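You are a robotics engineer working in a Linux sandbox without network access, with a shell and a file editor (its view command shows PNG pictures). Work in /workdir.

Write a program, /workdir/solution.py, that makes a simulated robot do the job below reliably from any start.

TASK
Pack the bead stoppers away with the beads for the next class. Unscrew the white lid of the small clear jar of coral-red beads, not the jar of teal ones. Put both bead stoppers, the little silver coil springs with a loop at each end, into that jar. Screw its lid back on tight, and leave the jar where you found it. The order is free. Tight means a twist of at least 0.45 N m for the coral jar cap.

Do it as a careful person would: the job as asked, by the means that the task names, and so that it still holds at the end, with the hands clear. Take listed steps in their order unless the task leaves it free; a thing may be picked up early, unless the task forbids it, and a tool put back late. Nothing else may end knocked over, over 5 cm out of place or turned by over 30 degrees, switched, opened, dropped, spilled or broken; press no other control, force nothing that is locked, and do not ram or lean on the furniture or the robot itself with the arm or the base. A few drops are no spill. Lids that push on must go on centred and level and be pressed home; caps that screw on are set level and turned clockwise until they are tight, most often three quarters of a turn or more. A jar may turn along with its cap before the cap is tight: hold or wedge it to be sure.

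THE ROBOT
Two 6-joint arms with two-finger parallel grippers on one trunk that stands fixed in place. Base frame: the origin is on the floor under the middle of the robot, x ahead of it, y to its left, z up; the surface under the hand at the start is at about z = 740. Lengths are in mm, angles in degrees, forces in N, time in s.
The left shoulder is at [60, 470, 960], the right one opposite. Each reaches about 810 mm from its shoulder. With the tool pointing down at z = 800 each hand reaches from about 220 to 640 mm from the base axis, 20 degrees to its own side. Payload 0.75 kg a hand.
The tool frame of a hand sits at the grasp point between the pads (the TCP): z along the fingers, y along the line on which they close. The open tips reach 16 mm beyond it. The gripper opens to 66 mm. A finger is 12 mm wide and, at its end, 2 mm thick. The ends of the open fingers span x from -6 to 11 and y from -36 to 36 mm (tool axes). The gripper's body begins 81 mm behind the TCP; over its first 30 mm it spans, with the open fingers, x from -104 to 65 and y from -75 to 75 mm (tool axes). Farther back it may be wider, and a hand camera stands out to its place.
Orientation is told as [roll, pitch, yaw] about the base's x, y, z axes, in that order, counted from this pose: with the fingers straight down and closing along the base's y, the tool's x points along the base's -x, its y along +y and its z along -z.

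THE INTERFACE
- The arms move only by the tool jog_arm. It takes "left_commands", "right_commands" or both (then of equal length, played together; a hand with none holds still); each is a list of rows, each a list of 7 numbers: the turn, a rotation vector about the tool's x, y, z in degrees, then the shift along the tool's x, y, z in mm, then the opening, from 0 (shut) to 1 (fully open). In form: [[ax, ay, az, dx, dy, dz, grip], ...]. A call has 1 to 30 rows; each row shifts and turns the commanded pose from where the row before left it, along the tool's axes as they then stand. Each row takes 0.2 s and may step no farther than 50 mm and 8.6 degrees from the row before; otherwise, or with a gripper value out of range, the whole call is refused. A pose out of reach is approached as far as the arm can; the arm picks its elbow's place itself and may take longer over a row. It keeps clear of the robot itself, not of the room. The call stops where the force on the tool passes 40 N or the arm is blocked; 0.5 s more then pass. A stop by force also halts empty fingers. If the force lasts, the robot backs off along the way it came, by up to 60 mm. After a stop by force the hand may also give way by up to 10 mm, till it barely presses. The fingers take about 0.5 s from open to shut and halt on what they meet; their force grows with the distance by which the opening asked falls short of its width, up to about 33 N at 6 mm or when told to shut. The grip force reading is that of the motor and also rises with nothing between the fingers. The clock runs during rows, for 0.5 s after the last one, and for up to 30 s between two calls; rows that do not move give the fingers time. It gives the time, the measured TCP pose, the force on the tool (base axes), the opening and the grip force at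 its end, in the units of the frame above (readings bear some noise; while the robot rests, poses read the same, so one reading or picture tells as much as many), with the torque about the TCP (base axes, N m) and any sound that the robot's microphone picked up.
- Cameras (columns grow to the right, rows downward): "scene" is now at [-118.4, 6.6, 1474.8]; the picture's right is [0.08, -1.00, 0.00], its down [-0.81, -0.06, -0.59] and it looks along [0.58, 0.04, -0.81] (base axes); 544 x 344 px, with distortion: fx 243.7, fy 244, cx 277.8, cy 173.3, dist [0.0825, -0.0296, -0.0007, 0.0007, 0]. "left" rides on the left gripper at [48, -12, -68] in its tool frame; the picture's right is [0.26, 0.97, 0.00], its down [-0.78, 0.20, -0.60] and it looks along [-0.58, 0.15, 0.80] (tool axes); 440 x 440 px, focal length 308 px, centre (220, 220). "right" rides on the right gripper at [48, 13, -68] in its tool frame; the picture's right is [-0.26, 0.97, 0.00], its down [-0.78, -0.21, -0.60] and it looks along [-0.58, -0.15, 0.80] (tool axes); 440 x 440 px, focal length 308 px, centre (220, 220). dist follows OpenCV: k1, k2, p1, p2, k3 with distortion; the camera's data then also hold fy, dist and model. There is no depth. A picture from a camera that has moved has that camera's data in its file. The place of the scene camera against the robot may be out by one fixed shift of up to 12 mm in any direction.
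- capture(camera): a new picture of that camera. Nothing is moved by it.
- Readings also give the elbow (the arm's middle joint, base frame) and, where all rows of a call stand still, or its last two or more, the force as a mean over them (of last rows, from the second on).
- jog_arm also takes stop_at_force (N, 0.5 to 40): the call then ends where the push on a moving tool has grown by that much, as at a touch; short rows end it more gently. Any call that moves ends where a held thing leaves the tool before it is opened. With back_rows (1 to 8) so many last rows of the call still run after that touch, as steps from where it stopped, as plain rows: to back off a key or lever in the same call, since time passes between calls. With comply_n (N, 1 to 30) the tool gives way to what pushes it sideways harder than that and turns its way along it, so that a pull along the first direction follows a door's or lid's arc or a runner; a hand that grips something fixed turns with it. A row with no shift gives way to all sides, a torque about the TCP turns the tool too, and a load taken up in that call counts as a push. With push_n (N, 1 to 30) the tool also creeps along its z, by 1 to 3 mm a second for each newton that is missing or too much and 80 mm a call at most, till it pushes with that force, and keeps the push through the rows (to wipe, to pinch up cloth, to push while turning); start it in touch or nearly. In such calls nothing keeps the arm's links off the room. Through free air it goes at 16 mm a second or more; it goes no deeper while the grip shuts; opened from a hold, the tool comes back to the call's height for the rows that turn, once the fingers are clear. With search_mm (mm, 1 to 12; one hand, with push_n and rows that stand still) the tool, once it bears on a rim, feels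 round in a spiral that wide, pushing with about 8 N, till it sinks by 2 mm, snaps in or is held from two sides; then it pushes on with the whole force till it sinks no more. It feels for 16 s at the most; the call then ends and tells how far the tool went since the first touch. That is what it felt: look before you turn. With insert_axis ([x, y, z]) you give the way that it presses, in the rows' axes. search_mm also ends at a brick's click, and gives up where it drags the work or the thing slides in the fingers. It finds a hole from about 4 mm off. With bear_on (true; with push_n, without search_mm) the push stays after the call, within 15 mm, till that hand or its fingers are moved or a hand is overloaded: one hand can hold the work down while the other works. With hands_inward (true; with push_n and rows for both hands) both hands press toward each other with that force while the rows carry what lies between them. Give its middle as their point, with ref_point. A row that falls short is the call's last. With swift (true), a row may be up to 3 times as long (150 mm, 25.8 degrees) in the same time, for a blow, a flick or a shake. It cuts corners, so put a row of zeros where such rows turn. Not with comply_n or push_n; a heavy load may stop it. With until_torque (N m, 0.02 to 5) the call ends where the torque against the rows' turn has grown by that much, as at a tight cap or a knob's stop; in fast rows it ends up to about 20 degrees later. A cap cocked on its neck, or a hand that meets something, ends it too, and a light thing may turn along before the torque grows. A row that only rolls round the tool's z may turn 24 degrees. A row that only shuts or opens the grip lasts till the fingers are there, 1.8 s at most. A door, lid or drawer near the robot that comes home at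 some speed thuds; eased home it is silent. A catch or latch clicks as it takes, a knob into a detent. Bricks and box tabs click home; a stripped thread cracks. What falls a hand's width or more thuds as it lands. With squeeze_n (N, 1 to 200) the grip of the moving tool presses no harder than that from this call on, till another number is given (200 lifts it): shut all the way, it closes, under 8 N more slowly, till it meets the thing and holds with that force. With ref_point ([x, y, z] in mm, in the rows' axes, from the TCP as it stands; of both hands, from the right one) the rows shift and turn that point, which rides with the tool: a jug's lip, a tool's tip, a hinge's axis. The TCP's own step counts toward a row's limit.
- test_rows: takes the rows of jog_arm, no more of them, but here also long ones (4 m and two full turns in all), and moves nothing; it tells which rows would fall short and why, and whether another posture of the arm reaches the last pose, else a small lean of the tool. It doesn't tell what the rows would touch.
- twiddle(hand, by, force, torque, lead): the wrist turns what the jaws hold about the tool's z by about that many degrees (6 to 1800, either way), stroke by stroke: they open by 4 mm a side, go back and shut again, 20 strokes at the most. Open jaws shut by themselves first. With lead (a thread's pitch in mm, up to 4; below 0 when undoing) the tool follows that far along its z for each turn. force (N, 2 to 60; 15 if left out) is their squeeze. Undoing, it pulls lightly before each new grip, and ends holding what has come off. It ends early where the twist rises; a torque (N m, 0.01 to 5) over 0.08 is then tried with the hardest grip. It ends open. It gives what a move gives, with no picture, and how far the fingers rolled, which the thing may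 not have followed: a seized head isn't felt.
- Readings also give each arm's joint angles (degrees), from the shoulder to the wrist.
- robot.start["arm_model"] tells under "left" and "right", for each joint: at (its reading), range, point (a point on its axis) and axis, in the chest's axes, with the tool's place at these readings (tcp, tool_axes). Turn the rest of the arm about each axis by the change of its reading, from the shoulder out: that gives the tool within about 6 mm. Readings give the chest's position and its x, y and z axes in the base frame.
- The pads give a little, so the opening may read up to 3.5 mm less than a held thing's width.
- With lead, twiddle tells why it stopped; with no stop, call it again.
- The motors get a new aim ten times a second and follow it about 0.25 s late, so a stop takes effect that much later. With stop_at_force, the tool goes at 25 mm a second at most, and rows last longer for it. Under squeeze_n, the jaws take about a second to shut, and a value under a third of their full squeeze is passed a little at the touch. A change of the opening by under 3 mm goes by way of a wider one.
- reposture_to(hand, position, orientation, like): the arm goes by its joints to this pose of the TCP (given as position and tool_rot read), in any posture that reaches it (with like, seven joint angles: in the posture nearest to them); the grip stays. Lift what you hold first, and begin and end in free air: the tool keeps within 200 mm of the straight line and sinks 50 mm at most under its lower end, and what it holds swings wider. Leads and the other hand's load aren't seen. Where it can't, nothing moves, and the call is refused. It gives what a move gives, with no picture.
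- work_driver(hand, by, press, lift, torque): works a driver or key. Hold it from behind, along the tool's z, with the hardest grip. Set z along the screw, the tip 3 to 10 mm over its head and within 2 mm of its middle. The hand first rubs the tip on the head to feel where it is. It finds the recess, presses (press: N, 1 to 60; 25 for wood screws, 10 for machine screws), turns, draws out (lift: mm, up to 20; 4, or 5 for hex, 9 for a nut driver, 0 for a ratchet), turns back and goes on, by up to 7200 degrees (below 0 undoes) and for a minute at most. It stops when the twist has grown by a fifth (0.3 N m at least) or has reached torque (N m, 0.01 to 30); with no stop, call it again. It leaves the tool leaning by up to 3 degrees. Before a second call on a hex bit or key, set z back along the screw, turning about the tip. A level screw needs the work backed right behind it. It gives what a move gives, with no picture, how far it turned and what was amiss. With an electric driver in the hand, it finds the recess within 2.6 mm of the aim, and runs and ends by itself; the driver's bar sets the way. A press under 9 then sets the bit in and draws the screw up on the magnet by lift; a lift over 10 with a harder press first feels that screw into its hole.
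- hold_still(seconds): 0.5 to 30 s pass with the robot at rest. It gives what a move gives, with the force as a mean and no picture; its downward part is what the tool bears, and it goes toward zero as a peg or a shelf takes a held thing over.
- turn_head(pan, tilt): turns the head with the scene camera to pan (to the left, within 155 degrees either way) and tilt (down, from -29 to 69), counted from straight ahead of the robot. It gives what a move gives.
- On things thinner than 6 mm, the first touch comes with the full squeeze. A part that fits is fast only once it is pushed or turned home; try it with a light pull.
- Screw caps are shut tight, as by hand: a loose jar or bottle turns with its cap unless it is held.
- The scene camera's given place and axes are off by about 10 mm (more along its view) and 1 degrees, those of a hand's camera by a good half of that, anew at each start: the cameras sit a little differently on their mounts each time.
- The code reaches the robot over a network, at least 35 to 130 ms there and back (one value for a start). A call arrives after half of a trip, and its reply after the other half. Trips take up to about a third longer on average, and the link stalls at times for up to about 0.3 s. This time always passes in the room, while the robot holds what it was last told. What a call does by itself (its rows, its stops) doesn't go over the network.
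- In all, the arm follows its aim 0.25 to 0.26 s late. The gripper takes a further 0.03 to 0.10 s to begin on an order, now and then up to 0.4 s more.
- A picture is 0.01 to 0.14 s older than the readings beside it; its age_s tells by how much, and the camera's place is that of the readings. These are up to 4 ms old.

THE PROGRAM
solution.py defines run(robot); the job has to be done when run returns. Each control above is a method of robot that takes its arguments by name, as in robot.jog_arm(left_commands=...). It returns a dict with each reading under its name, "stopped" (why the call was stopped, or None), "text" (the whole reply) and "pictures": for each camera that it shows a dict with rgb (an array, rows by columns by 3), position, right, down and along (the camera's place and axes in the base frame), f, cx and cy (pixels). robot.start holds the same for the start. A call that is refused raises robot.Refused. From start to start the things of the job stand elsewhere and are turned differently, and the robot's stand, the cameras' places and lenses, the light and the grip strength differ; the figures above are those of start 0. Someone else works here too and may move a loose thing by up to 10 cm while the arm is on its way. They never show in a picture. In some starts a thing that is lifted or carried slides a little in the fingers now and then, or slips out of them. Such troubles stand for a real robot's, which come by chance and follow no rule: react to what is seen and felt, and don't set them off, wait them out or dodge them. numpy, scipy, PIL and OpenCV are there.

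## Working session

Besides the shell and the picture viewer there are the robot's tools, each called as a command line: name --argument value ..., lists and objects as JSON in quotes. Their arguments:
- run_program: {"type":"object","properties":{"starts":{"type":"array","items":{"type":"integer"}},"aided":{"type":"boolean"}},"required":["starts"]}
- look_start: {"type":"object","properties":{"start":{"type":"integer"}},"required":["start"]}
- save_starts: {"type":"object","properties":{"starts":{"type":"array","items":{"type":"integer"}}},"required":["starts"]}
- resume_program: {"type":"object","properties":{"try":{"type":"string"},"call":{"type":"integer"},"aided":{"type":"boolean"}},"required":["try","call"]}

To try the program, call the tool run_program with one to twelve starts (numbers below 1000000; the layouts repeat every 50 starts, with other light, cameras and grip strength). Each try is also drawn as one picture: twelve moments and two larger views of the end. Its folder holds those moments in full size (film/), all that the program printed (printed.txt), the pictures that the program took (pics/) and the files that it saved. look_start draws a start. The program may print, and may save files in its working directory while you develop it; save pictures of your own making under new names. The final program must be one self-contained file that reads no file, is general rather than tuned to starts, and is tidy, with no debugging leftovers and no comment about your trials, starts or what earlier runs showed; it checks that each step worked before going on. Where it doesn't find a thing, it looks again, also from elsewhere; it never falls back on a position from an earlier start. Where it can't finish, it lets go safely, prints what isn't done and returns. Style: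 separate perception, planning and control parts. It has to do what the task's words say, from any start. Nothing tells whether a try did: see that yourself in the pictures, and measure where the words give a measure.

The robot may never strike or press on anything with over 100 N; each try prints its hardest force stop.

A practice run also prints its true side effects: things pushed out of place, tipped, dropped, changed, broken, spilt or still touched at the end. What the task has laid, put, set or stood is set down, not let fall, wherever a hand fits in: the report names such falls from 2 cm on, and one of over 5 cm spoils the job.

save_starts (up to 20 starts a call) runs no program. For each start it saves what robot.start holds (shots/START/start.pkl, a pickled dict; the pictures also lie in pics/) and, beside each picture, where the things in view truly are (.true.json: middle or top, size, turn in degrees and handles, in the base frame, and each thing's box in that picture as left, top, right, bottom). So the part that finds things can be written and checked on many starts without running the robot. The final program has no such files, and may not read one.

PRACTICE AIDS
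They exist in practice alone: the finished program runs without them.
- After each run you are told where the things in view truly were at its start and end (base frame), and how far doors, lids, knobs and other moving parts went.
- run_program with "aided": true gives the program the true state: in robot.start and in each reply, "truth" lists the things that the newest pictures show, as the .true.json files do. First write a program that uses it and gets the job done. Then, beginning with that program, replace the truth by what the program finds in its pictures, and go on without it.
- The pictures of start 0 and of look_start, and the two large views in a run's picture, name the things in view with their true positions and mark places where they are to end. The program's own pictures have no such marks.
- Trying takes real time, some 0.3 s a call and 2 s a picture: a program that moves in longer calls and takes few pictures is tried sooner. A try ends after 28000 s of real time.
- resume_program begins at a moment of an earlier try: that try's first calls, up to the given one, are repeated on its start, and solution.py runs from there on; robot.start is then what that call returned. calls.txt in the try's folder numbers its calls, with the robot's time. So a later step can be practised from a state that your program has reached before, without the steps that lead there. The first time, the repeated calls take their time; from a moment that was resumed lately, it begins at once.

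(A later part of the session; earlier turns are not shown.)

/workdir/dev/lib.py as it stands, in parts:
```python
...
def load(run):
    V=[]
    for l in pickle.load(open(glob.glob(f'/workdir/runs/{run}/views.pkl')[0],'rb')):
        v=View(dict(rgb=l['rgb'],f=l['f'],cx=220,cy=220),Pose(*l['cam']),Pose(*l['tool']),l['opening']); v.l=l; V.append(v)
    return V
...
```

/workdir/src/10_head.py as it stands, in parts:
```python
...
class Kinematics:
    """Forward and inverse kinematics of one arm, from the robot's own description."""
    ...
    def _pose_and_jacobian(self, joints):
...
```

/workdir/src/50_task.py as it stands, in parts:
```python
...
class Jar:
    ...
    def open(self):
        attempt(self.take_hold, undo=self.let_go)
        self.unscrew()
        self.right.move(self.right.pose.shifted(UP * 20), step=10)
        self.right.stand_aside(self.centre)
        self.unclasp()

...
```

```bash
cd /workdir && cat src/25_stoppers.py src/30_planning.py; cat dev/trace.py dev/dbg.py dev/ev.sh dev/lib.py
```

```text
# --- The stoppers ----------------------------------------------------------------------------------------------------

class Stopper:
    """The middle of a stopper's coil, the bearing of its axis and how well the picture fits a stopper."""

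    def __init__(self, centre, heading, score):
        self.centre, self.heading, self.score = np.array(centre, float), heading, score


def stopper_filters(heading, pitch, size, upward=None):
    """Filters at pitch mm a pixel: for each half of the coil, for each loop and for the bare table around them.

    For a stopper that stands on edge, upward is the shift in the picture that one mm of height makes.
    """
    half = int(25 * size / pitch)
    axes = turn(UP * heading)[:2, :2]
    spots = np.stack(np.mgrid[-half:half + 1, -half:half + 1][::-1], -1) * pitch / size @ axes
    along, across = spots[..., 0], spots[..., 1]
    loop_way = np.array([0.0, 1.0]) if upward is None else upward @ axes

    def mean_over(weight):
        return (weight / weight.sum()).astype(np.float32)

    def soft(distance):
        return np.clip(0.5 - distance / pitch, 0, 1)

    off_coil = np.maximum(np.abs(along) - COIL_LENGTH / 2, np.abs(across) - COIL_RADIUS)
    beside_coil = mean_over(soft(np.abs(off_coil - 2.6) - 1.6))
    around = (off_coil > 4) & (np.hypot(along / 25, (across - 2) / 18) < 1)
    coils, loops = [], []
    for end in (-1, 1):
        c, s, _ = ring(1.0, 72).T
        wire = np.outer(end * LOOP_ALONG + LOOP_RADII[0] * c, [1, 0]) + np.outer(LOOP_ACROSS + LOOP_RADII[1] * s, loop_way)
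        off_wire = np.minimum(cKDTree(wire).query(spots, distance_upper_bound=5)[0], 5)
        beyond = (off_coil > 1.5) & (end * along > 0)
        coils.append(mean_over(soft(off_coil + 0.4) * soft(-end * along)) - beside_coil)
        loops.append(mean_over(np.exp(-(off_wire / 0.9) ** 2) * beyond) -
                     mean_over(soft(np.abs(off_wire - 2.8) - 0.9) * beyond))
        around &= off_wire > 3
    return coils, loops, mean_over(around)


class TopView:
    """A square of a level plane as seen from above: how dark and how metallic each spot is against the wood."""

    def __init__(self, view, centre, half_width, pitch):
        steps = np.arange(-half_width, half_width + pitch / 2, pitch)
        self.points = centre + np.stack([*np.meshgrid(steps, steps), np.zeros((len(steps),) * 2)], -1)
        self.pitch, self.upward = pitch, (centre - view.camera.p)[:2] / (view.camera.p[2] - centre[2])
        pixels = view.project(self.points).astype(np.float32)
        clear = cv2.remap(view.clear_mask(2).astype(np.uint8), pixels, None, cv2.INTER_NEAREST) > 0
        clear &= view.camera.inward(self.points)[..., 2] > 30
        rgb = cv2.remap(view.rgb, pixels, None, cv2.INTER_LINEAR, borderMode=cv2.BORDER_REPLICATE)
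        rgb[~clear] = np.median(rgb[clear], 0) if clear.any() else 0
        wood = cv2.medianBlur(rgb.astype(np.uint8), 2 * int(14 / pitch) + 1).astype(np.float32) + 5
        ratio = (rgb + 5) / wood
        self.dark = np.clip(1 - ratio[..., 0], -0.1, 0.7) * clear
        self.metal = np.clip(ratio[..., 2] - ratio[..., 0], -0.05, 0.4) * clear
        self.clutter = np.where(clear, np.clip(np.abs(self.dark) + np.abs(self.metal) - 0.08, 0, 0.4), 0.2)
        self.on_wood = clear & (wood[..., 0] > 1.08 * wood[..., 2])

    def score(self, heading, size=1.0, on_edge=False, alone=False):
        """How well each spot fits a stopper at that heading; with alone, one that has bare table all around it."""
        coils, loops, around = stopper_filters(heading, self.pitch, size, self.upward if on_edge else None)
        coil = np.minimum(*[cv2.filter2D(self.dark + 0.7 * self.metal, -1, half) for half in coils])
        loop = np.minimum(*[cv2.filter2D(self.metal, -1, wire) for wire in loops])
        score = np.sqrt(np.clip(coil, 0, None) * np.clip(loop + 0.01, 0, None))
        return (score - 1.5 * cv2.filter2D(self.clutter, -1, around) if alone else score) * self.on_wood


def find_stoppers(view, centre, half_width, least_score, alone=True):
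    """The stoppers that lie in a square about centre, at its height; the clearest first."""
    top = TopView(view, centre, half_width + 25, 1.0 if half_width > 70 else 0.6)
    headings = np.arange(0, 360, 15)
    scores = np.array([top.score(heading, alone=alone) for heading in headings])
    best, found = scores.max(0) * (np.abs(top.points - centre).max(2) <= half_width), []
    while best.max() > least_score:
        spot = np.unravel_index(best.argmax(), best.shape)
        found.append(Stopper(top.points[spot], headings[scores[(slice(None), *spot)].argmax()], best[spot]))
        best[np.linalg.norm(top.points - top.points[spot], axis=2) < 20] = 0
    return found


def track_stopper(view, guess, spread):
    """The stopper near the guess in a close picture, with its distance taken from its size; None if it isn't there."""
    found = find_stoppers(view, guess.centre, spread, 0.08, alone=False)
    if not found:
        return None
    top = TopView(view, found[0].centre, 34, 0.4)
    near = np.linalg.norm(top.points - found[0].centre, axis=2) < 5

    def fit(heading, size, on_edge):
        score = top.score(heading, size, on_edge) * near
        return score.max(), heading, size, on_edge, np.unravel_index(score.argmax(), score.shape)

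    best = max(fit(found[0].heading, 1.0, False), *(fit(heading, 1.0, True) for heading in range(0, 180, 15)))
    for sizes, turns in ((np.arange(0.88, 1.13, 0.04), (-9, 0, 9)), (np.arange(0.97, 1.035, 0.01), (-3, 0, 3))):
        _, heading, size, on_edge, _ = best
        best = max(fit(heading + a, size * b, on_edge) for a in turns for b in sizes)
    score, heading, size, _, spot = best
    z = np.clip(view.camera.p[2] + (guess.centre[2] - view.camera.p[2]) / size, TABLE_Z, TABLE_Z + 25)
    return Stopper(view.at_height(view.project(top.points[spot]), z), heading, score) if score > 0.11 else None


def find_bare_spot(view, centre, half_width):
    """The point of a square about centre that has the most bare table around it and is near the centre."""
    top = TopView(view, centre, half_width + 40, 2.0)
    clutter = cv2.blur(np.where(top.on_wood, top.clutter, 0.4).astype(np.float32), (41, 41))
    cost = clutter + 1e-4 * np.linalg.norm(top.points - centre, axis=2)
    cost[np.abs(top.points - centre).max(2) > half_width] = np.inf
    return top.points[np.unravel_index(cost.argmin(), cost.shape)]


# ---------------------------------------------------------------------------------------------------------------------
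# Planning
# ---------------------------------------------------------------------------------------------------------------------

JAR_IN_HAND = np.array([PAD_X, 0.0, 10.0])      # where the held point of each thing lies in the tool frame
LID_IN_HAND = Lid([0.0, 0.0, 9.3], -UP)
COIL_IN_HAND = np.array([PAD_X, 0.0, TIP_Z - COIL_RADIUS])
FAR_IN_SIGHT, NEAR_IN_SIGHT = (-15.0, 0.0, 95.0), (8.0, 0.0, 60.0)      # ahead of the fingers and within the picture
HOLD_UNDER_LID, HOLD_PITCH = 40.0, 9.0
PICK_OPENING, HOVER = 25.0, 14.0
TRAVEL_Z = LID_Z + 45.0                         # at this height a hand passes over the jar
LONGEST_SHIFT = 26.0                            # the jar stands safely this far toward a corner of its block
ROLL_RANGE = 163.0


def reaches(kinematics, pose, stretch=0.945):
    """Whether the arm gets there clear of its stops and within that share of its length, so that it can move finely."""
    if np.linalg.norm(pose.advanced(-kinematics.hand_length).p - kinematics.shoulder) > stretch * kinematics.arm_length:
        return False
    joints = kinematics.posture(pose)
    within = np.all((joints > kinematics.limits[:, 0] + 4) & (joints < kinematics.limits[:, 1] - 4))
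    return within and np.linalg.norm(kinematics.forward(joints).p - pose.p) < 1


def hand_points(opening):
    """Points all over the fingers, the gripper's body and its camera, in the tool frame."""
    def box(*spans):
        return list(itertools.product(*(np.linspace(low, high, int((high - low) / 15) + 2) for low, high in spans)))

    fingers = [finger_section(opening, side, back) for side in (-1, 1) for back in range(0, 100, 5)]
    return np.vstack([*fingers, box((-104, 65), (-75, 75), (-180, -81)), box((25, 75), (-40, 40), (-81, -55))])


def clearance(pose, hand, jar):
    """How far those points of the hand stay from the jar and its block on their way straight down to pose, and the
    ones behind the fingers from the table."""
    points = pose.outward(hand) - jar
    distance, height = np.linalg.norm(points[:, :2], axis=1), points[:, 2]
    from_jar = np.hypot(np.clip(distance - JAR_RADIUS, 0, None), np.clip(height - LID_HEIGHT, 0, None))
    from_block = np.abs(points[:, :2]).max(1) - BLOCK_SIZE / 2
    from_table = height[hand[:, 2] < -50] + jar[2] - TABLE_Z
    return min(np.where(height < 10 - JAR_HEIGHT, from_block, from_jar).min(), from_table.min())


def facing(kinematics, point, pitch):
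    """Tool axes with the fingers pointing from the shoulder toward point, that many degrees below level."""
    return attitude(0, pitch - 90, bearing(point - kinematics.shoulder))


def at_travel_height(pose):
    return pose.shifted(UP * max(TRAVEL_Z - pose.p[2], 0.0))


def plan_view(kinematics, mount, point, distance):
    """A pose from which the camera sees point, clear of the fingers and as steeply as it can: from that distance, or
    from farther off if the hand would be too low."""
    sight = mount.R @ unit(np.array([0.0, -0.25, 1.0]))
    for pitch in range(110, 35, -5):
        pose = Pose.placing(mount.p + distance * sight, point, facing(kinematics, point, pitch))
        ray = pose.R @ sight
        pose = pose.shifted(ray * max(TRAVEL_Z - 10 - pose.p[2], 0.0) / ray[2])
        if reaches(kinematics, pose):
            return pose
    return None


def plan_survey(xs, ys, z, first):
    """A grid of points to look at, each the nearest to the one before."""
    points, route = [np.array([x, y, z]) for x in xs for y in ys], [first]
    while points:
        route.append(points.pop(int(np.argmin(np.linalg.norm(np.array(points) - route[-1], axis=1)))))
    return route[1:]


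def plan_jar_grip(kinematics, lid_centre):
    """The hand around the jar's wall, from the side."""
    return Pose.placing(JAR_IN_HAND, lid_centre - UP * HOLD_UNDER_LID, facing(kinematics, lid_centre, HOLD_PITCH))


def plan_jar_shift(kinematics, lid_centre, lean):
    """The least shift of the jar that lets this arm hold it, as a vector."""
    for distance in np.arange(0, LONGEST_SHIFT + 1, 2.0):
        shift = distance * unit(np.sign(kinematics.shoulder - lid_centre) * [1, 1, 0])
        grip = plan_jar_grip(kinematics, lid_centre + shift)
        if reaches(kinematics, Pose(grip.p, lean.T @ grip.R), stretch=0.97):
            break
    return shift


def plan_lid_grip(hand, lid, in_hand=LID_IN_HAND):
    """The pose, rolled as the hand is now, that brings in_hand (in the tool frame) onto lid."""
    return Pose.placing(in_hand.centre, lid.centre, turn_onto(hand.R @ in_hand.axis, lid.axis) @ hand.R)


def pick_pose(stopper, axes):
    """The hand with these axes and with its fingers on both sides of the coil."""
    return Pose.placing(COIL_IN_HAND, stopper.centre, axes)


def stand_off(pose, distance):
    """That far short of pose: a little above it and then back along the fingers, so that the camera keeps it in view."""
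    return pose.shifted(UP * HOVER).advanced(HOVER - distance)


def plan_pick(kinematics, stopper, jar):
    """Tool axes for the pick that are as upright as the reach and the jar allow; None if there are none."""
    usual, hand = facing(kinematics, stopper.centre, 90)[:, 0], hand_points(PICK_OPENING)
    choices = []
    for along, across, roll in itertools.product(range(-40, 41, 5), range(-30, 31, 5), (0, 180)):
        axes = attitude(across, 0, stopper.heading) @ turn([0, along, 0]) @ turn(UP * roll)
        choices.append((abs(along) + 2.5 * abs(across) - 12 * usual @ axes[:, 0], axes))
    choices.sort(key=lambda choice: choice[0])
    for stretch, least_clearance in ((0.945, 20), (0.97, 5)):
        for _, axes in choices:
            pose = pick_pose(stopper, axes)
            if clearance(pose, hand, jar) > least_clearance and reaches(kinematics, pose, stretch):
                return axes
    return None


def stopper_points(stopper):
    """Points on the outside of the stopper's coil (the first 24) and loops."""
    c, s, zero = ring(1.0, 12).T
    parts = [np.c_[zero + end * COIL_LENGTH / 2, COIL_RADIUS * c, COIL_RADIUS * s] for end in (-1, 1)]
    parts += [np.c_[end * LOOP_ALONG + LOOP_RADII[0] * c, LOOP_ACROSS + LOOP_RADII[1] * s, zero] for end in (-1, 1)]
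    return Pose(stopper.centre, turn(UP * stopper.heading)).outward(np.vstack(parts))


def plan_release_pitch(kinematics, mouth):
    """A slant at which the arm reaches over the jar's mouth and a stopper goes in end first."""
    for pitch in range(46, 19, -3):
        if reaches(kinematics, Pose.placing(COIL_IN_HAND, mouth, facing(kinematics, mouth, pitch))):
            break
    return pitch


def plan_release(mouth, axes, load, opening):
    """The pose with the load (points in the tool frame) centred in the jar, as deep as the opened fingers can go."""
    spread = load @ axes.T
    over_rim = Pose(mouth - (spread.min(0) + spread.max(0)) / 2, axes)
    fingers = np.vstack([finger_section(opening, side, back) for side in (-1, 1) for back in range(62)])
    fingers = over_rim.outward(fingers) - mouth
    over_wall = np.linalg.norm(fingers[:, :2], axis=1) > MOUTH_RADIUS - 2.0
    return over_rim.shifted(UP * (3.0 - fingers[over_wall, 2].min()))


import functools as _ft, traceback as _tb
_RIG = []
_ri = Rig.__init__
def _rinit(self, robot): _ri(self, robot); _RIG.append(self)
Rig.__init__ = _rinit
def _short(r):
    if isinstance(r, Lid): return f"lid{r.centre} ax{r.axis[:2]*57.3} s{r.support:.2f}"
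    if isinstance(r, Stopper): return f"st{r.centre} h{r.heading} s{r.score:.2f}"
    if isinstance(r, View): return ''
    if isinstance(r, (tuple, list)): return ' '.join(_short(x) for x in r)
    if isinstance(r, np.ndarray): return str(r) if r.size <= 3 else f"mid{r[:24].mean(0)}"
    return f"{r:.2f}" if isinstance(r, (float, np.floating)) else str(r)
_F = open('trace.txt', 'w')
def note(*a): print(*a, file=_F, flush=True)
def _wrap(name, fn):
    @_ft.wraps(fn)
    def w(*a, **k):
        rig = _RIG[0]
        try: r = fn(*a, **k)
        except Failure as e:
            if not getattr(e, 'told', 0): e.told = 1; note(f"{rig.reading['time']:.0f}", name, 'RAISED', e, f"v{len(LOG)-1}", trs(rig))
            raise
        note(f"{rig.reading['time']:.0f}", name, '' if r is None else _short(r), f"op {rig.reading['left_opening']}/{rig.reading['right_opening']} v{len(LOG)-1}", f"drift{a[0].drift}" if name == 'inspect' else '',
             trs(rig) if name in ('inspect', 'lid_over_seat', 'hold_closed', 'pick', 'lid_in_hand') else '')
        return r
    return w
for _c in (Jar, Picker, Job):
    for _n, _f in list(vars(_c).items()):
        if callable(_f) and _n not in ('__init__', 'holds_stopper', 'guesses', 'search', 'look_at', 'undone', 'unclasp', 'let_go', 'let_go_of_lid', 'home_in'): setattr(_c, _n, _wrap(_n, _f))
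see_lid = _wrap('see_lid', see_lid); metal_area = _wrap('metal', metal_area)
_settle = Arm.settle
def _s(self, target, within=1.2, *a, **k):
    t, n = self.rig.reading['time'], len(CALLS); r = _settle(self, target, within, *a, **k)
    note(f"   {self.side[0]} settle<{within} n{len(CALLS)-n} miss{self.pose.p-target.p} q{self.joints[1:3]}", '' if r else 'FAILED'); return r
Arm.settle = _s
_play = Arm.play
_OP = {}
def _p(self, rows, **o):
    r = _play(self, rows, **o); R = self.rig.reading
    if r: note(f"   !! {self.side} {R['time']} {r[:90]} F{self.read('ft_force')} T{self.read('ft_torque')} q{self.joints}")
    if len(rows) == 1 and rows[0][2] and abs(rows[0][2]) < 1: note('   twist', self.read('ft_torque')[2], round(self.joints[5], 1))
    for s in ('left', 'right'):
        g = self.grip if s == self.side else _OP.get(s, (1, 0))[0]
        if s in _OP and _OP[s][0] == g == 0 and abs(_OP[s][1] - R[s + '_opening']) > 0.6: note(f"   ## {s} opening {_OP[s][1]} -> {R[s + '_opening']} at {R['time']} pos {R[s + '_position']}")
        _OP[s] = (g, R[s + '_opening'])
    snd = [l for l in R['text'].split('\n') if _re.search('sound|thud|click|crack|heard|microphone', l)]
    if snd: note('   ## sound', R['time'], snd)
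    return r
Arm.play = _p
_rp = Arm.reposture
def _r(self, joints):
    t = self.rig.reading['time']; q = self.joints; _rp(self, joints); note(f"   {'!!' if t > 9 else ''} reposture {self.side} {t} -> {self.rig.reading['time']} moved {self.joints - q}")
Arm.reposture = _r
_track = track_stopper
def track_stopper(view, guess, spread):
    r = _track(view, guess, spread); note('   track', _short(r), r and view.tool.inward(r.centre), f"v{len(LOG)-1}"); return r
_run = run
def run(robot):
    try: _run(robot)
    finally: dump()


import pickle as _pk, re as _re
np.set_printoptions(suppress=True, linewidth=220, precision=1)
LOG = []
def say(*a): print(*a)
def tr(rig, name): return [t for t in rig.reading.get('truth', []) if t['name'] == name]
def trs(rig):
    return ' '.join(f"{n[-7:]}{t['centre']}y{t['yaw']:.0f}t{t['tilt']}".replace('.0', '') for n in ('coral bead jar', 'coral jar cap', 'spring bead stopper') for t in tr(rig, n))
_look = Arm.look
def _logged_look(self):
    v = _look(self)
    LOG.append(dict(side=self.side, rgb=v.rgb.astype(np.uint8), cam=(v.camera.p, v.camera.R), tool=(v.tool.p, v.tool.R), opening=v.opening,
                    f=v.focal[0], truth=self.rig.reading.get('truth'), time=self.rig.reading['time'], lean=self.lean))
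    return v
Arm.look = _logged_look
def dump(): _pk.dump(LOG, open('views.pkl', 'wb'))
CALLS=[]
_call=Rig.call
def _logged_call(self,control,**a):
    r=_call(self,control,**a)
    if control!='capture': CALLS.append(dict(control=control,args=a,reply={k:v for k,v in r.items() if k not in('pictures','truth')}))
    return r
Rig.call=_logged_call
def dump(): _pk.dump(LOG, open('views.pkl', 'wb')); _pk.dump(CALLS, open('calls.pkl', 'wb'))
#!/bin/sh
# events of a run
for d in /workdir/runs/$1_start*; do echo "== ${d##*/}"; grep -E '!!|##|RAISED|FAILED|track None|lid_lies_at False|regrip| shift|put_in False|tighten|pick  op|metal' $d/trace.txt | grep -v 'torque grew' | sed -E 's/; the commanded.* F/ F/; s/ op .* v/ v/' | awk '/ metal /{m=m" "int($3); next} {print} END{print "metal" m}' | cut -c1-${2:-190}; done
import sys,pickle,json,time,glob
exec(''.join(open('/workdir/src/'+f).read() for f in ('10_head.py','20_perception.py','25_stoppers.py','30_planning.py')))
np.set_printoptions(suppress=True,linewidth=200,precision=1)
def load(run):
    V=[]
    for l in pickle.load(open(glob.glob(f'/workdir/runs/{run}/views.pkl')[0],'rb')):
        v=View(dict(rgb=l['rgb'],f=l['f'],cx=220,cy=220),Pose(*l['cam']),Pose(*l['tool']),l['opening']); v.l=l; V.append(v)
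    return V
def true(v,name): return [t for t in (v.l['truth'] or []) if t['name']==name]
def circle(c,r,n=60):
    a=np.linspace(0,2*np.pi,n,endpoint=False); return c+r*np.c_[np.cos(a),np.sin(a),0*a]
def pic(v,pts=(),sc=2,crop=None):
    im=cv2.resize(v.rgb.astype(np.uint8),None,fx=sc,fy=sc,interpolation=cv2.INTER_CUBIC)
    for P,col in zip(pts,[(0,160,0),(0,0,255),(255,0,255),(0,200,200)]*3):
        for u in np.atleast_2d(v.project(P)): cv2.circle(im,tuple(np.round((u+.5)*sc-.5).astype(int)),1,col,-1)
    return im if crop is None else im[int(crop[1]*sc):int(crop[3]*sc),int(crop[0]*sc):int(crop[2]*sc)]
def show(ims,cols):
    ims=list(ims)
    while len(ims)%cols: ims.append(0*ims[0])
    cv2.imwrite('/workdir/pics/m.png',np.vstack([np.hstack(ims[i:i+cols]) for i in range(0,len(ims),cols)])[...,::-1])
```

```bash
cd /workdir && cat runs/021_start57/trace.txt | cut -c1-230 | grep -v settle | head -90; cat dev/vw.py; cat dev/t_fric.py dev/t_fric2.py
```

```text
    reposture left 0.0 -> 0.8 moved [-0.   0.   0.1  0.  -0.  -0. ]
    reposture right 0.8 -> 1.7 moved [-0.   0.1  0.2  0.  -0.1 -0. ]
2 note st[345.  180.  744.7] h180 s0.19 st[408.  208.  744.7] h300 s0.11 op 66.1/66.2 v0  
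10 find lid[ 344.8 -105.3  866.3] ax[-0.  0.] s0.94 op 66.1/66.2 v1  
20 see_lid lid[ 344.4 -102.9  873.2] ax[ 1.3 -1. ] s0.97 op 66.1/66.2 v3  
20 go_beside lid[ 343.7 -102.4  875.4] ax[ 0. -0.] s0.97 op 66.1/66.2 v3  
32 see_lid lid[ 344.2 -105.5  871.9] ax[ 1.1 -0.9] s0.97 op 66.1/66.2 v5  
35 see_lid lid[ 345.2 -106.7  873.3] ax[-0.3  0.2] s0.98 op 66.1/66.2 v6  
38 mark_mouth  op 66.1/66.2 v6  
45 see_lid lid[ 346.6 -107.6  875.5] ax[-0.  0.] s0.99 op 66.1/66.2 v8  
45 go_beside lid[ 346.6 -107.6  875.5] ax[-0.  0.] s0.99 op 66.1/66.2 v8  
54 see_lid lid[ 346.7 -107.7  875.7] ax[-0.  -0.1] s0.97 op 66.1/66.2 v9  
57 see_lid lid[ 346.4 -107.9  875.7] ax[ 0. -0.] s0.96 op 66.1/66.2 v10  
58 clasp  op 52.3/66.2 v10  
58 see_lid lid[ 347.  -107.2  876.3] ax[0.  0.3] s0.98 op 52.3/66.2 v11  
58 hold_closed  op 52.3/66.2 v11  ead jar[354, -106, 837]y-92t0 jar cap[354, -106, 870]y-92t0
63 see_lid lid[ 357.6 -103.   868.5] ax[-3.5  0.6] s0.93 op 52.3/66.2 v12  
68 see_lid lid[ 353.4 -103.5  869.7] ax[1.  0.8] s0.93 op 52.3/66.2 v13  
74 see_lid lid[ 353.1 -103.2  869.8] ax[0.8 1.2] s0.98 op 52.3/66.2 v14  
80 grip_lid lid[ 353.1 -103.2  869.8] ax[0.8 1.2] s0.98 op 52.3/59.1 v14  
80 take_hold  op 52.3/59.1 v14  
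92 lid_over_seat lid[ 347.2 -107.2  889.7] ax[0.2 0.5] s0.00 lid[ 347.1 -108.2  889.9] ax[0.7 1.5] s0.90 op 51.8/59.1 v15  ead jar[354, -108, 837]y-89t0 jar cap[354, -107, 884]y-126t2
92 unscrew  op 51.8/59.1 v15  
102 open  op 66.0/59.1 v15  
109 inspect  [ 348.  -112.4  813.3] op 66.0/59.1 v17 drift[ 5.  -6.6  0. ] ead jar[354, -108, 836]y-89t0 jar cap[500, -301, 907]y-156t1
109 metal 55.31 op 66.0/59.1 v17  
112 note st[400.  223.  744.7] h285 s0.19 st[339.  194.  744.7] h180 s0.18 op 66.0/59.1 v18  
   track st[401.9 223.  750. ] h291 s0.28 [ 4.4  0.5 67.5] v19
   track st[402.3 222.8 750. ] h291 s0.26 [ 3.7 -0.8 37. ] v20
   track st[401.9 222.2 750. ] h291 s0.26 [ 1.2  0.2 25.5] v21
131 pinch mid[ 6.6 -0.  11.2] op 14.3/59.1 v21  
135 pick mid[ 6.6 -0.  11.2] op 14.3/59.1 v21  ead jar[354, -108, 836]y-89t0 jar cap[500, -302, 906]y-156t1 stopper[342, 193, 745]y-175t0 stopper[406, 222, 900]y-70t3
135 fetch mid[ 6.6 -0.  11.2] op 14.3/59.1 v21  
140 inspect  [ 348.2 -112.3  813.3] op 14.3/59.1 v22 drift[ 5.2 -6.5  0. ] ead jar[354, -108, 836]y-89t0 jar cap[500, -302, 906]y-156t1 stopper[320, -60, 931]y-64t14
   ## left opening 14.3 -> 7.8 at 144.2 pos [347.3, -112.1, 905.2]
152 put_in True op 66.0/59.1 v22  
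155 inspect  [ 347.8 -112.   813.3] op 66.0/59.1 v23 drift[ 4.9 -6.2  0. ] ead jar[354, -108, 836]y-89t0 jar cap[500, -302, 906]y-156t1 stopper[344, -110, 841]y169t137
155 metal 288.46 op 66.0/59.1 v23  
158 note st[339.  195.  744.7] h180 s0.22 op 66.0/59.1 v24  
   track st[337.8 192.1 751.1] h186 s0.31 [ 2.3 -2.2 63. ] v25
   track st[337.6 191.  750.1] h186 s0.28 [ 3.2 -0.6 36.5] v26
   track st[337.8 191.4 749.2] h183 s0.25 [ 1.2  0.  27.2] v27
182 pinch mid[ 2.9 -0.  11.3] op 14.6/59.1 v27  
186 pick mid[ 2.9 -0.  11.3] op 14.6/59.1 v27  ead jar[354, -108, 836]y-89t0 jar cap[500, -302, 905]y-156t1 stopper[346, 197, 901]y-176t2
186 fetch mid[ 2.9 -0.  11.3] op 14.6/59.1 v27  
191 inspect  [ 347.9 -112.3  813.3] op 14.6/59.1 v28 drift[ 5.  -6.5  0. ] ead jar[354, -108, 836]y-89t0 jar cap[500, -302, 905]y-156t1 stopper[321, -63, 933]y117t14 stopper[344, -110, 841]y170t137
202 put_in True op 65.3/59.1 v28  
206 inspect  [ 348.5 -112.1  813.3] op 65.3/59.1 v29 drift[ 5.5 -6.3  0. ] ead jar[355, -108, 836]y-89t0 jar cap[500, -302, 905]y-156t1 stopper[365, -112, 845]y89t63 stopper[345, -112, 838]y179t135
206 metal 483.00 op 65.3/59.1 v29  
206 pack False op 65.3/59.1 v29  
207 inspect  [ 347.9 -111.8  813.3] op 65.3/59.1 v30 drift[ 4.9 -6.   0. ] ead jar[355, -108, 836]y-89t0 jar cap[500, -302, 905]y-156t1 stopper[365, -112, 844]y89t63 stopper[345, -112, 838]y-180t135
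231 clasp  op 52.2/59.1 v30  
231 hold_open  op 52.2/59.1 v30  
234 lid_in_hand lid[-0.3 -0.1  9.3] ax[ 1.1 -0.1] s1.00 op 52.2/59.1 v31  ead jar[356, -107, 836]y-89t0 jar cap[360, -117, 898]y-126t0 stopper[367, -111, 843]y90t63 stopper[347, -111, 837]y-176t134
237 lid_over_seat lid[ 351.6 -113.3  887.4] ax[0.1 0. ] s0.00 lid[ 350.5 -113.1  891.8] ax[-0.8 -0.3] s0.86 op 52.2/59.1 v32  ead jar[356, -107, 836]y-89t0 jar cap[357, -112, 885]y-126t1 stopper[366, -111, 843]y90t63 stopper[347, 
244 lid_over_seat lid[ 351.5 -113.3  887.4] ax[0.1 0. ] s0.00 lid[ 351.2 -113.7  887. ] ax[-0.1 -0.2] s0.84 op 52.2/59.1 v33  ead jar[356, -107, 836]y-89t0 jar cap[358, -112, 881]y-126t0 stopper[366, -111, 843]y90t63 stopper[346, 
244 line_up_lid [0.3 0.4 0.4] op 52.2/59.1 v33  
247 lid_over_seat lid[ 351.9 -112.9  879.8] ax[0.2 0. ] s0.00 lid[ 352.4 -112.1  884.5] ax[-0.5 -0.7] s0.80 op 52.2/59.1 v34  ead jar[356, -107, 836]y-89t0 jar cap[359, -111, 878]y-126t1 stopper[367, -110, 843]y90t63 stopper[347, 
247 lid_lies_at False op 52.2/59.1 v34  
264 lid_over_seat lid[ 350.4 -113.7  880.2] ax[-0.5 -0. ] s0.00 lid[ 351.3 -113.4  884.3] ax[-0.5 -1.4] s0.82 op 52.2/59.1 v35  ead jar[355, -107, 836]y-90t1 jar cap[358, -112, 878]y-127t2 stopper[365, -110, 844]y88t64 stopper[346
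264 lid_lies_at False op 52.2/59.1 v35  
264 lower_lid False op 52.2/59.1 v35  
266 lid_over_seat lid[ 350.3 -113.8  887.8] ax[-0.1  0.1] s0.00 lid[ 349.4 -117.5  888.4] ax[-0.5 -0.7] s0.82 op 52.2/59.1 v36  ead jar[355, -107, 836]y-89t1 jar cap[356, -116, 882]y-126t1 stopper[365, -111, 844]y89t63 stopper[345
272 lid_over_seat lid[ 350.6 -113.6  887.8] ax[-0.1  0.1] s0.00 lid[ 350.3 -113.4  887.3] ax[-0.1  0.2] s0.82 op 52.2/59.1 v37  ead jar[355, -107, 836]y-89t1 jar cap[357, -112, 881]y-126t0 stopper[365, -110, 844]y89t63 stopper[346
272 line_up_lid [ 0.3 -0.1  0.5] op 52.2/59.1 v37  
274 lid_over_seat lid[ 351.8 -112.4  880. ] ax[0.3 0.3] s0.00 lid[ 351.2 -112.2  884.3] ax[-0.5 -0.4] s0.81 op 52.2/59.1 v38  ead jar[356, -107, 836]y-89t1 jar cap[358, -111, 878]y-126t1 stopper[366, -110, 844]y90t63 stopper[346, 
274 lid_lies_at False op 52.2/59.1 v38  
291 lid_over_seat lid[ 351.5 -112.7  880.2] ax[-0.5  0.1] s0.00 lid[ 350.3 -112.9  884. ] ax[-0.9 -1.3] s0.78 op 52.2/59.1 v39  ead jar[356, -107, 836]y-89t1 jar cap[357, -112, 878]y-127t2 stopper[366, -110, 844]y88t64 stopper[347
291 lid_lies_at False op 52.2/59.1 v39  
291 lower_lid False op 52.2/59.1 v39  
294 lid_over_seat lid[ 351.6 -112.8  887.9] ax[-0.2  0.2] s0.00 lid[ 349.7 -113.4  889. ] ax[-0.5 -1.2] s0.84 op 52.2/59.1 v40  ead jar[356, -107, 837]y-89t1 jar cap[356, -112, 883]y-127t1 stopper[366, -110, 844]y89t64 stopper[347
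298 lid_over_seat lid[ 351.5 -112.9  887.9] ax[-0.2  0.2] s0.00 lid[ 350.9 -112.6  888.2] ax[0.1 0.3] s0.86 op 52.2/59.1 v41  ead jar[356, -107, 837]y-89t1 jar cap[358, -112, 882]y-126t0 stopper[366, -110, 844]y89t64 stopper[347, 
298 line_up_lid [ 0.7 -0.3 -0.2] op 52.2/59.1 v41  
300 lid_over_seat lid[ 353.1 -112.3  880.1] ax[0.4 0.4] s0.00 lid[ 352.9 -111.7  884.3] ax[-0.3 -0.3] s0.79 op 52.2/59.1 v42  ead jar[357, -106, 837]y-89t2 jar cap[359, -110, 878]y-126t1 stopper[367, -109, 844]y90t64 stopper[347, 
300 lid_lies_at False op 52.2/59.1 v42  
317 lid_over_seat lid[ 351.9 -112.8  880.2] ax[-0.5  0.1] s0.00 lid[ 354.3 -115.6  885.1] ax[-3.1  2.5] s0.79 op 52.2/59.1 v43  ead jar[356, -107, 837]y-89t2 jar cap[359, -111, 878]y-127t1 stopper[367, -110, 844]y88t64 stopper[347
317 lid_lies_at False op 52.2/59.1 v43  
317 lower_lid False op 52.2/59.1 v43  
319 lid_over_seat lid[ 352.  -112.9  887.8] ax[-0.2  0.2] s0.00 lid[ 353.4 -111.2  893. ] ax[-0.  -0.8] s0.82 op 52.2/59.1 v44  ead jar[356, -107, 837]y-89t2 jar cap[360, -110, 887]y-127t1 stopper[367, -110, 844]y89t64 stopper[347
324 lid_over_seat lid[ 352.  -112.9  887.8] ax[-0.1  0.2] s0.00 lid[ 352.  -113.   887.5] ax[-0.8  0.4] s0.86 op 52.2/59.1 v45  ead jar[356, -107, 837]y-89t2 jar cap[359, -112, 882]y-127t1 stopper[366, -110, 844]y89t64 stopper[347
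324 line_up_lid [-0.1  0.1  0.4] op 52.2/59.1 v45  
326 lid_over_seat lid[ 353.  -112.3  880.5] ax[0.2 0.4] s0.00 lid[ 352.9 -112.2  884.7] ax[-1.1 -0.2] s0.78 op 52.2/59.1 v46  ead jar[357, -106, 837]y-89t2 jar cap[359, -111, 878]y-127t1 stopper[367, -109, 844]y89t64 stopper[347, 
326 lid_lies_at False op 52.2/59.1 v46  
345 lid_over_seat lid[ 351.3 -112.9  879.9] ax[-0.3  0. ] s0.00 lid[ 351.9 -112.9  884.4] ax[-1.  -0.9] s0.83 op 52.2/59.1 v47  ead jar[356, -107, 836]y-89t1 jar cap[359, -112, 878]y-128t2 stopper[366, -110, 843]y89t63 stopper[346
345 lid_lies_at False op 52.2/59.1 v47  
345 lower_lid False op 52.2/59.1 v47  
347 seat_lid RAISED the lid doesn't sit on the neck v47 ead jar[356, -107, 836]y-89t1 jar cap[357, -113, 883]y-128t1 stopper[366, -111, 843]y90t63 stopper[346, -111, 837]y-178t133
385 lay_down [ 267.7 -236.2  744.7] op 65.9/66.0 v48  
388 wind_down  op 65.9/66.0 v48  
import sys,pickle,numpy as np,cv2
f=sys.argv[1]; cols=int(sys.argv[2]); sc=float(sys.argv[3]); L=pickle.load(open(f,'rb'))
idx=[int(a) for a in sys.argv[4:]] or range(len(L))
ims=[]
for i in idx:
    im=cv2.resize(L[i]['rgb'],None,fx=sc,fy=sc,interpolation=cv2.INTER_AREA if sc<1 else cv2.INTER_CUBIC).copy()
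    cv2.putText(im,f"{i}{L[i]['side'][0]} {L[i]['time']:.0f}s",(2,12),0,0.45,(255,255,0),1); ims.append(im)
while len(ims)%cols: ims.append(0*ims[0])
cv2.imwrite('/workdir/pics/m.png',np.vstack([np.hstack(ims[i:i+cols]) for i in range(0,len(ims),cols)])[...,::-1])
print(len(L))
from lib import *
import os
def extract(run):
    n=int(run.split('start')[1]); C=pickle.load(open(f'/workdir/runs/{run}/calls.pkl','rb'))
    S=pickle.load(open('/workdir/shots/0/start.pkl','rb'))
    out=[]
    for side in ('left','right'):
        K=Kinematics(S,side); aim=None; q=None; epoch=0
        for c in C:
            r=c['reply']; a=c['args']
            pose=Pose(r[side+'_position'],attitude(*r[side+'_tool_rot']))
            qn=K.inverse(pose,np.array(r[side+'_joint angles'])[K.moving])
            if c['control']=='reposture_to' and a['hand']==side:
                aim=Pose(a['position'],attitude(*a['orientation'])); epoch+=1
            elif side+'_commands' in a and aim is not None:
                rows=np.array(a[side+'_commands']); aims=[]
                for row in rows:
                    aim=aim@Pose(row[3:6],turn(row[:3])); aims.append(aim)
                if r['stopped'] or any('out of reach' in k for k in r): aim=pose; epoch+=1
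                elif 'push_n' in a:
                    if 'search_mm' in a: aim=pose
                    else: aim=aim.shifted(UP*(pose.p[2]-prev.p[2]-1.5))
                    epoch+=1; out.append(dict(run=run,side=side,t=r['time'],kind='push',text=r['text']))
                elif len(rows)>3 and np.abs(rows[-3:-1,:6]).max()<1e-6 and np.abs(rows[-1,:6]).max()>1e-6:
                    qa=K.inverse(aims[-2],qn); qr=K.inverse(aims[-1],qn)
                    out.append(dict(run=run,side=side,t=r['time'],kind='move',q0=q,q=qn,aim=qa,relax=qr,epoch=epoch,reach=np.linalg.norm((pose.p-K.shoulder)[:2]),z=pose.p[2],n=len(rows),grip=rows[-1,6]))
            q=qn; prev=pose
    return out
if __name__=='__main__':
    D=[]
    for d in sorted(glob.glob('/workdir/runs/021_start*')): D+=extract(os.path.basename(d))
    pickle.dump(D,open('fric.pkl','wb'))
    np.set_printoptions(precision=2)
    print([d['text'] for d in D if d['kind']=='push'][0][-600:])
    for d in D:
        if d['run']=='021_start38' and d['side']=='left' and d['t']<190:
            if d['kind']=='push': print(d['t'],'push'); continue
            print(f"{d['t']:6.1f} e{d['epoch']} r{d['reach']:.0f} n{d['n']:2d} q{d['q'][1:3].round(0)} dq{(d['q']-d['q0'])[[1,2,4]]} lag{(d['aim']-d['q'])[[1,2,4]]} relaxed{(d['relax']-d['q'])[[1,2,4]]}")
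from lib import *
np.set_printoptions(precision=2)
D=[d for d in pickle.load(open('fric.pkl','rb')) if d['kind']=='move']
S=pickle.load(open('/workdir/shots/0/start.pkl','rb')); K={s:Kinematics(S,s) for s in('left','right')}
for d in D:
    d['lever']=K[d['side']]._pose_and_jacobian(d['q'])[1][2]*57.3/1000   # m
    d['lag']=d['aim']-d['q']; d['dq']=d['q']-d['q0']; d['way']=np.sign(d['aim']-d['relax'])
    d['full']=np.abs(d['aim']-d['relax'])
for j in range(6):
    print('joint',j)
    for side in ('left','right'):
        rows=[]
        for run in sorted({d['run'] for d in D}):
            E=[d for d in D if d['run']==run and d['side']==side and d['epoch']==1 and d['dq'][j]*d['way'][j]>0.25 and d['t']<130]
            if len(E)<7: continue
            y=np.array([d['lag'][j] for d in E]); w=np.array([d['way'][j] for d in E])
            if abs(w.mean())>0.8: continue
            A=np.c_[np.ones(len(E)),w]; c=np.linalg.lstsq(A,y,rcond=None)[0]
            rows.append((c[0],c[1],np.std(y-A@c)))
        rows=np.array(rows)
        if len(rows): print(' ',side,'off',rows[:,0],'\n        band',rows[:,1],'\n        res',rows[:,2])
```

```bash
cd /workdir/dev && python3 vw.py ../runs/021_start57/views.pkl 3 1.2 11 15 32; cat > t_fric3.py <<'E'
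from lib import *
np.set_printoptions(precision=3)
D=[d for d in pickle.load(open('fric.pkl','rb')) if d['kind']=='move']
S=pickle.load(open('/workdir/shots/0/start.pkl','rb')); K={s:Kinematics(S,s) for s in('left','right')}
for d in D:
    d['lag']=d['aim']-d['q']; d['dq']=d['q']-d['q0']; d['way']=np.sign(d['aim']-d['relax'])
    d['lever']=K[d['side']]._pose_and_jacobian(d['q'])[1][2]*57.3/1000
for j in (0,1,2,3,4,5):
    E=[d for d in D if d['epoch']==1 and d['dq'][j]*d['way'][j]>0.25 and d['t']<130 and d['side']=='left']
    runs=sorted({d['run'] for d in E})
    y=np.array([d['lag'][j] for d in E]); w=np.array([d['way'][j] for d in E]); r=np.array([d['reach'] for d in E])/1000-0.6
    big=np.array([abs(d['dq'][j])>3 for d in E])*1.0
    A=np.c_[w,w*r,r,w*big,np.array([[d['run']==x for x in runs] for d in E])]
    c=np.linalg.lstsq(A,y,rcond=None)[0]; print(j,len(E),'band',c[0],'per m',c[1],'off per m',c[2],'big',c[3],'off',c[4:].mean(),c[4:].std(),'res',np.std(y-A@c))
    E=[d for d in D if d['epoch']==1 and d['dq'][j]*d['way'][j]>0.25 and d['t']<130 and d['side']=='right']
    runs=sorted({d['run'] for d in E})
    y=np.array([d['lag'][j] for d in E]); w=np.array([d['way'][j] for d in E]); r=np.array([d['reach'] for d in E])/1000-0.48
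    big=np.array([abs(d['dq'][j])>3 for d in E])*1.0
    A=np.c_[w,w*r,r,w*big,np.array([[d['run']==x for x in runs] for d in E])]
    c=np.linalg.lstsq(A,y,rcond=None)[0]; print('  R',len(E),'band',c[0],'per m',c[1],'off per m',c[2],'big',c[3],'off',c[4:].mean(),c[4:].std(),'res',np.std(y-A@c))
E
python3 t_fric3.py
```

```text
49
0 132 band 0.13233643462957462 per m -0.29847447814394923 off per m -0.01387725353365585 big 0.014072416305031777 off 0.02397451330698175 0.03739905810850552 res 0.09981117230959159
  R 64 band 0.16395204624401977 per m 1.1059235576207689 off per m 1.5757705467574459 big -0.00985577582883762 off 0.0590420632539042 0.09427742270089093 res 0.10600102527836112
1 274 band 1.1764613740639318 per m 1.0591104505109223 off per m -1.2391087517162318 big -0.024660543361981913 off -1.4953125463144181 0.05867744426577198 res 0.19709400898709512
  R 96 band 1.0077562345752604 per m 0.5618418134052913 off per m 1.2967858108058803 big 0.04908835149503146 off -1.2669713239753506 0.16484040301237154 res 0.25402925851963626
2 276 band 0.3777388042670023 per m 0.7670237888405995 off per m -0.29332982878782204 big 0.05358879749591083 off -0.3526596410779659 0.12954591413893607 res 0.2888588296318718
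  R 98 band 0.34457411786743225 per m -0.6583448273923358 off per m 15.51403351961466 big 0.013917174670961232 off 0.2476947452705446 0.55898715378201 res 0.2240499785460498
3 222 band 0.12828780684657257 per m 0.2227364092841438 off per m -0.3391233543209848 big -0.10097060982764387 off -0.0003920990139502425 0.10882494834319029 res 0.26997086541021525
  R 53 band 0.12273127613505978 per m 0.08888480413417617 off per m 0.7348611127390976 big 0.1324162470149859 off 0.04957081384563689 0.05651083068600854 res 0.09496069132315849
4 291 band 0.19671322454155254 per m -0.5250496881341236 off per m -1.413989395637395 big 0.061640429263987676 off -0.1002533727805021 0.1096633580761348 res 0.2262253817326759
  R 104 band 0.11665354345218978 per m -0.8004644286657226 off per m 3.940663863100357 big 0.0563380985887378 off 0.08065597138633211 0.10245288332810668 res 0.17432444043514428
5 212 band 0.07335914996741795 per m -0.08242130274555354 off per m 0.20583999382351162 big 0.039165192323165135 off 0.01714111376381744 0.05217267682861576 res 0.2296750893011989
  R 70 band 0.06300192683595651 per m 0.40605233954484166 off per m -0.6619319862264277 big 0.11994751608739491 off -0.043524242952974246 0.043372711709094874 res 0.16280817392370997
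```

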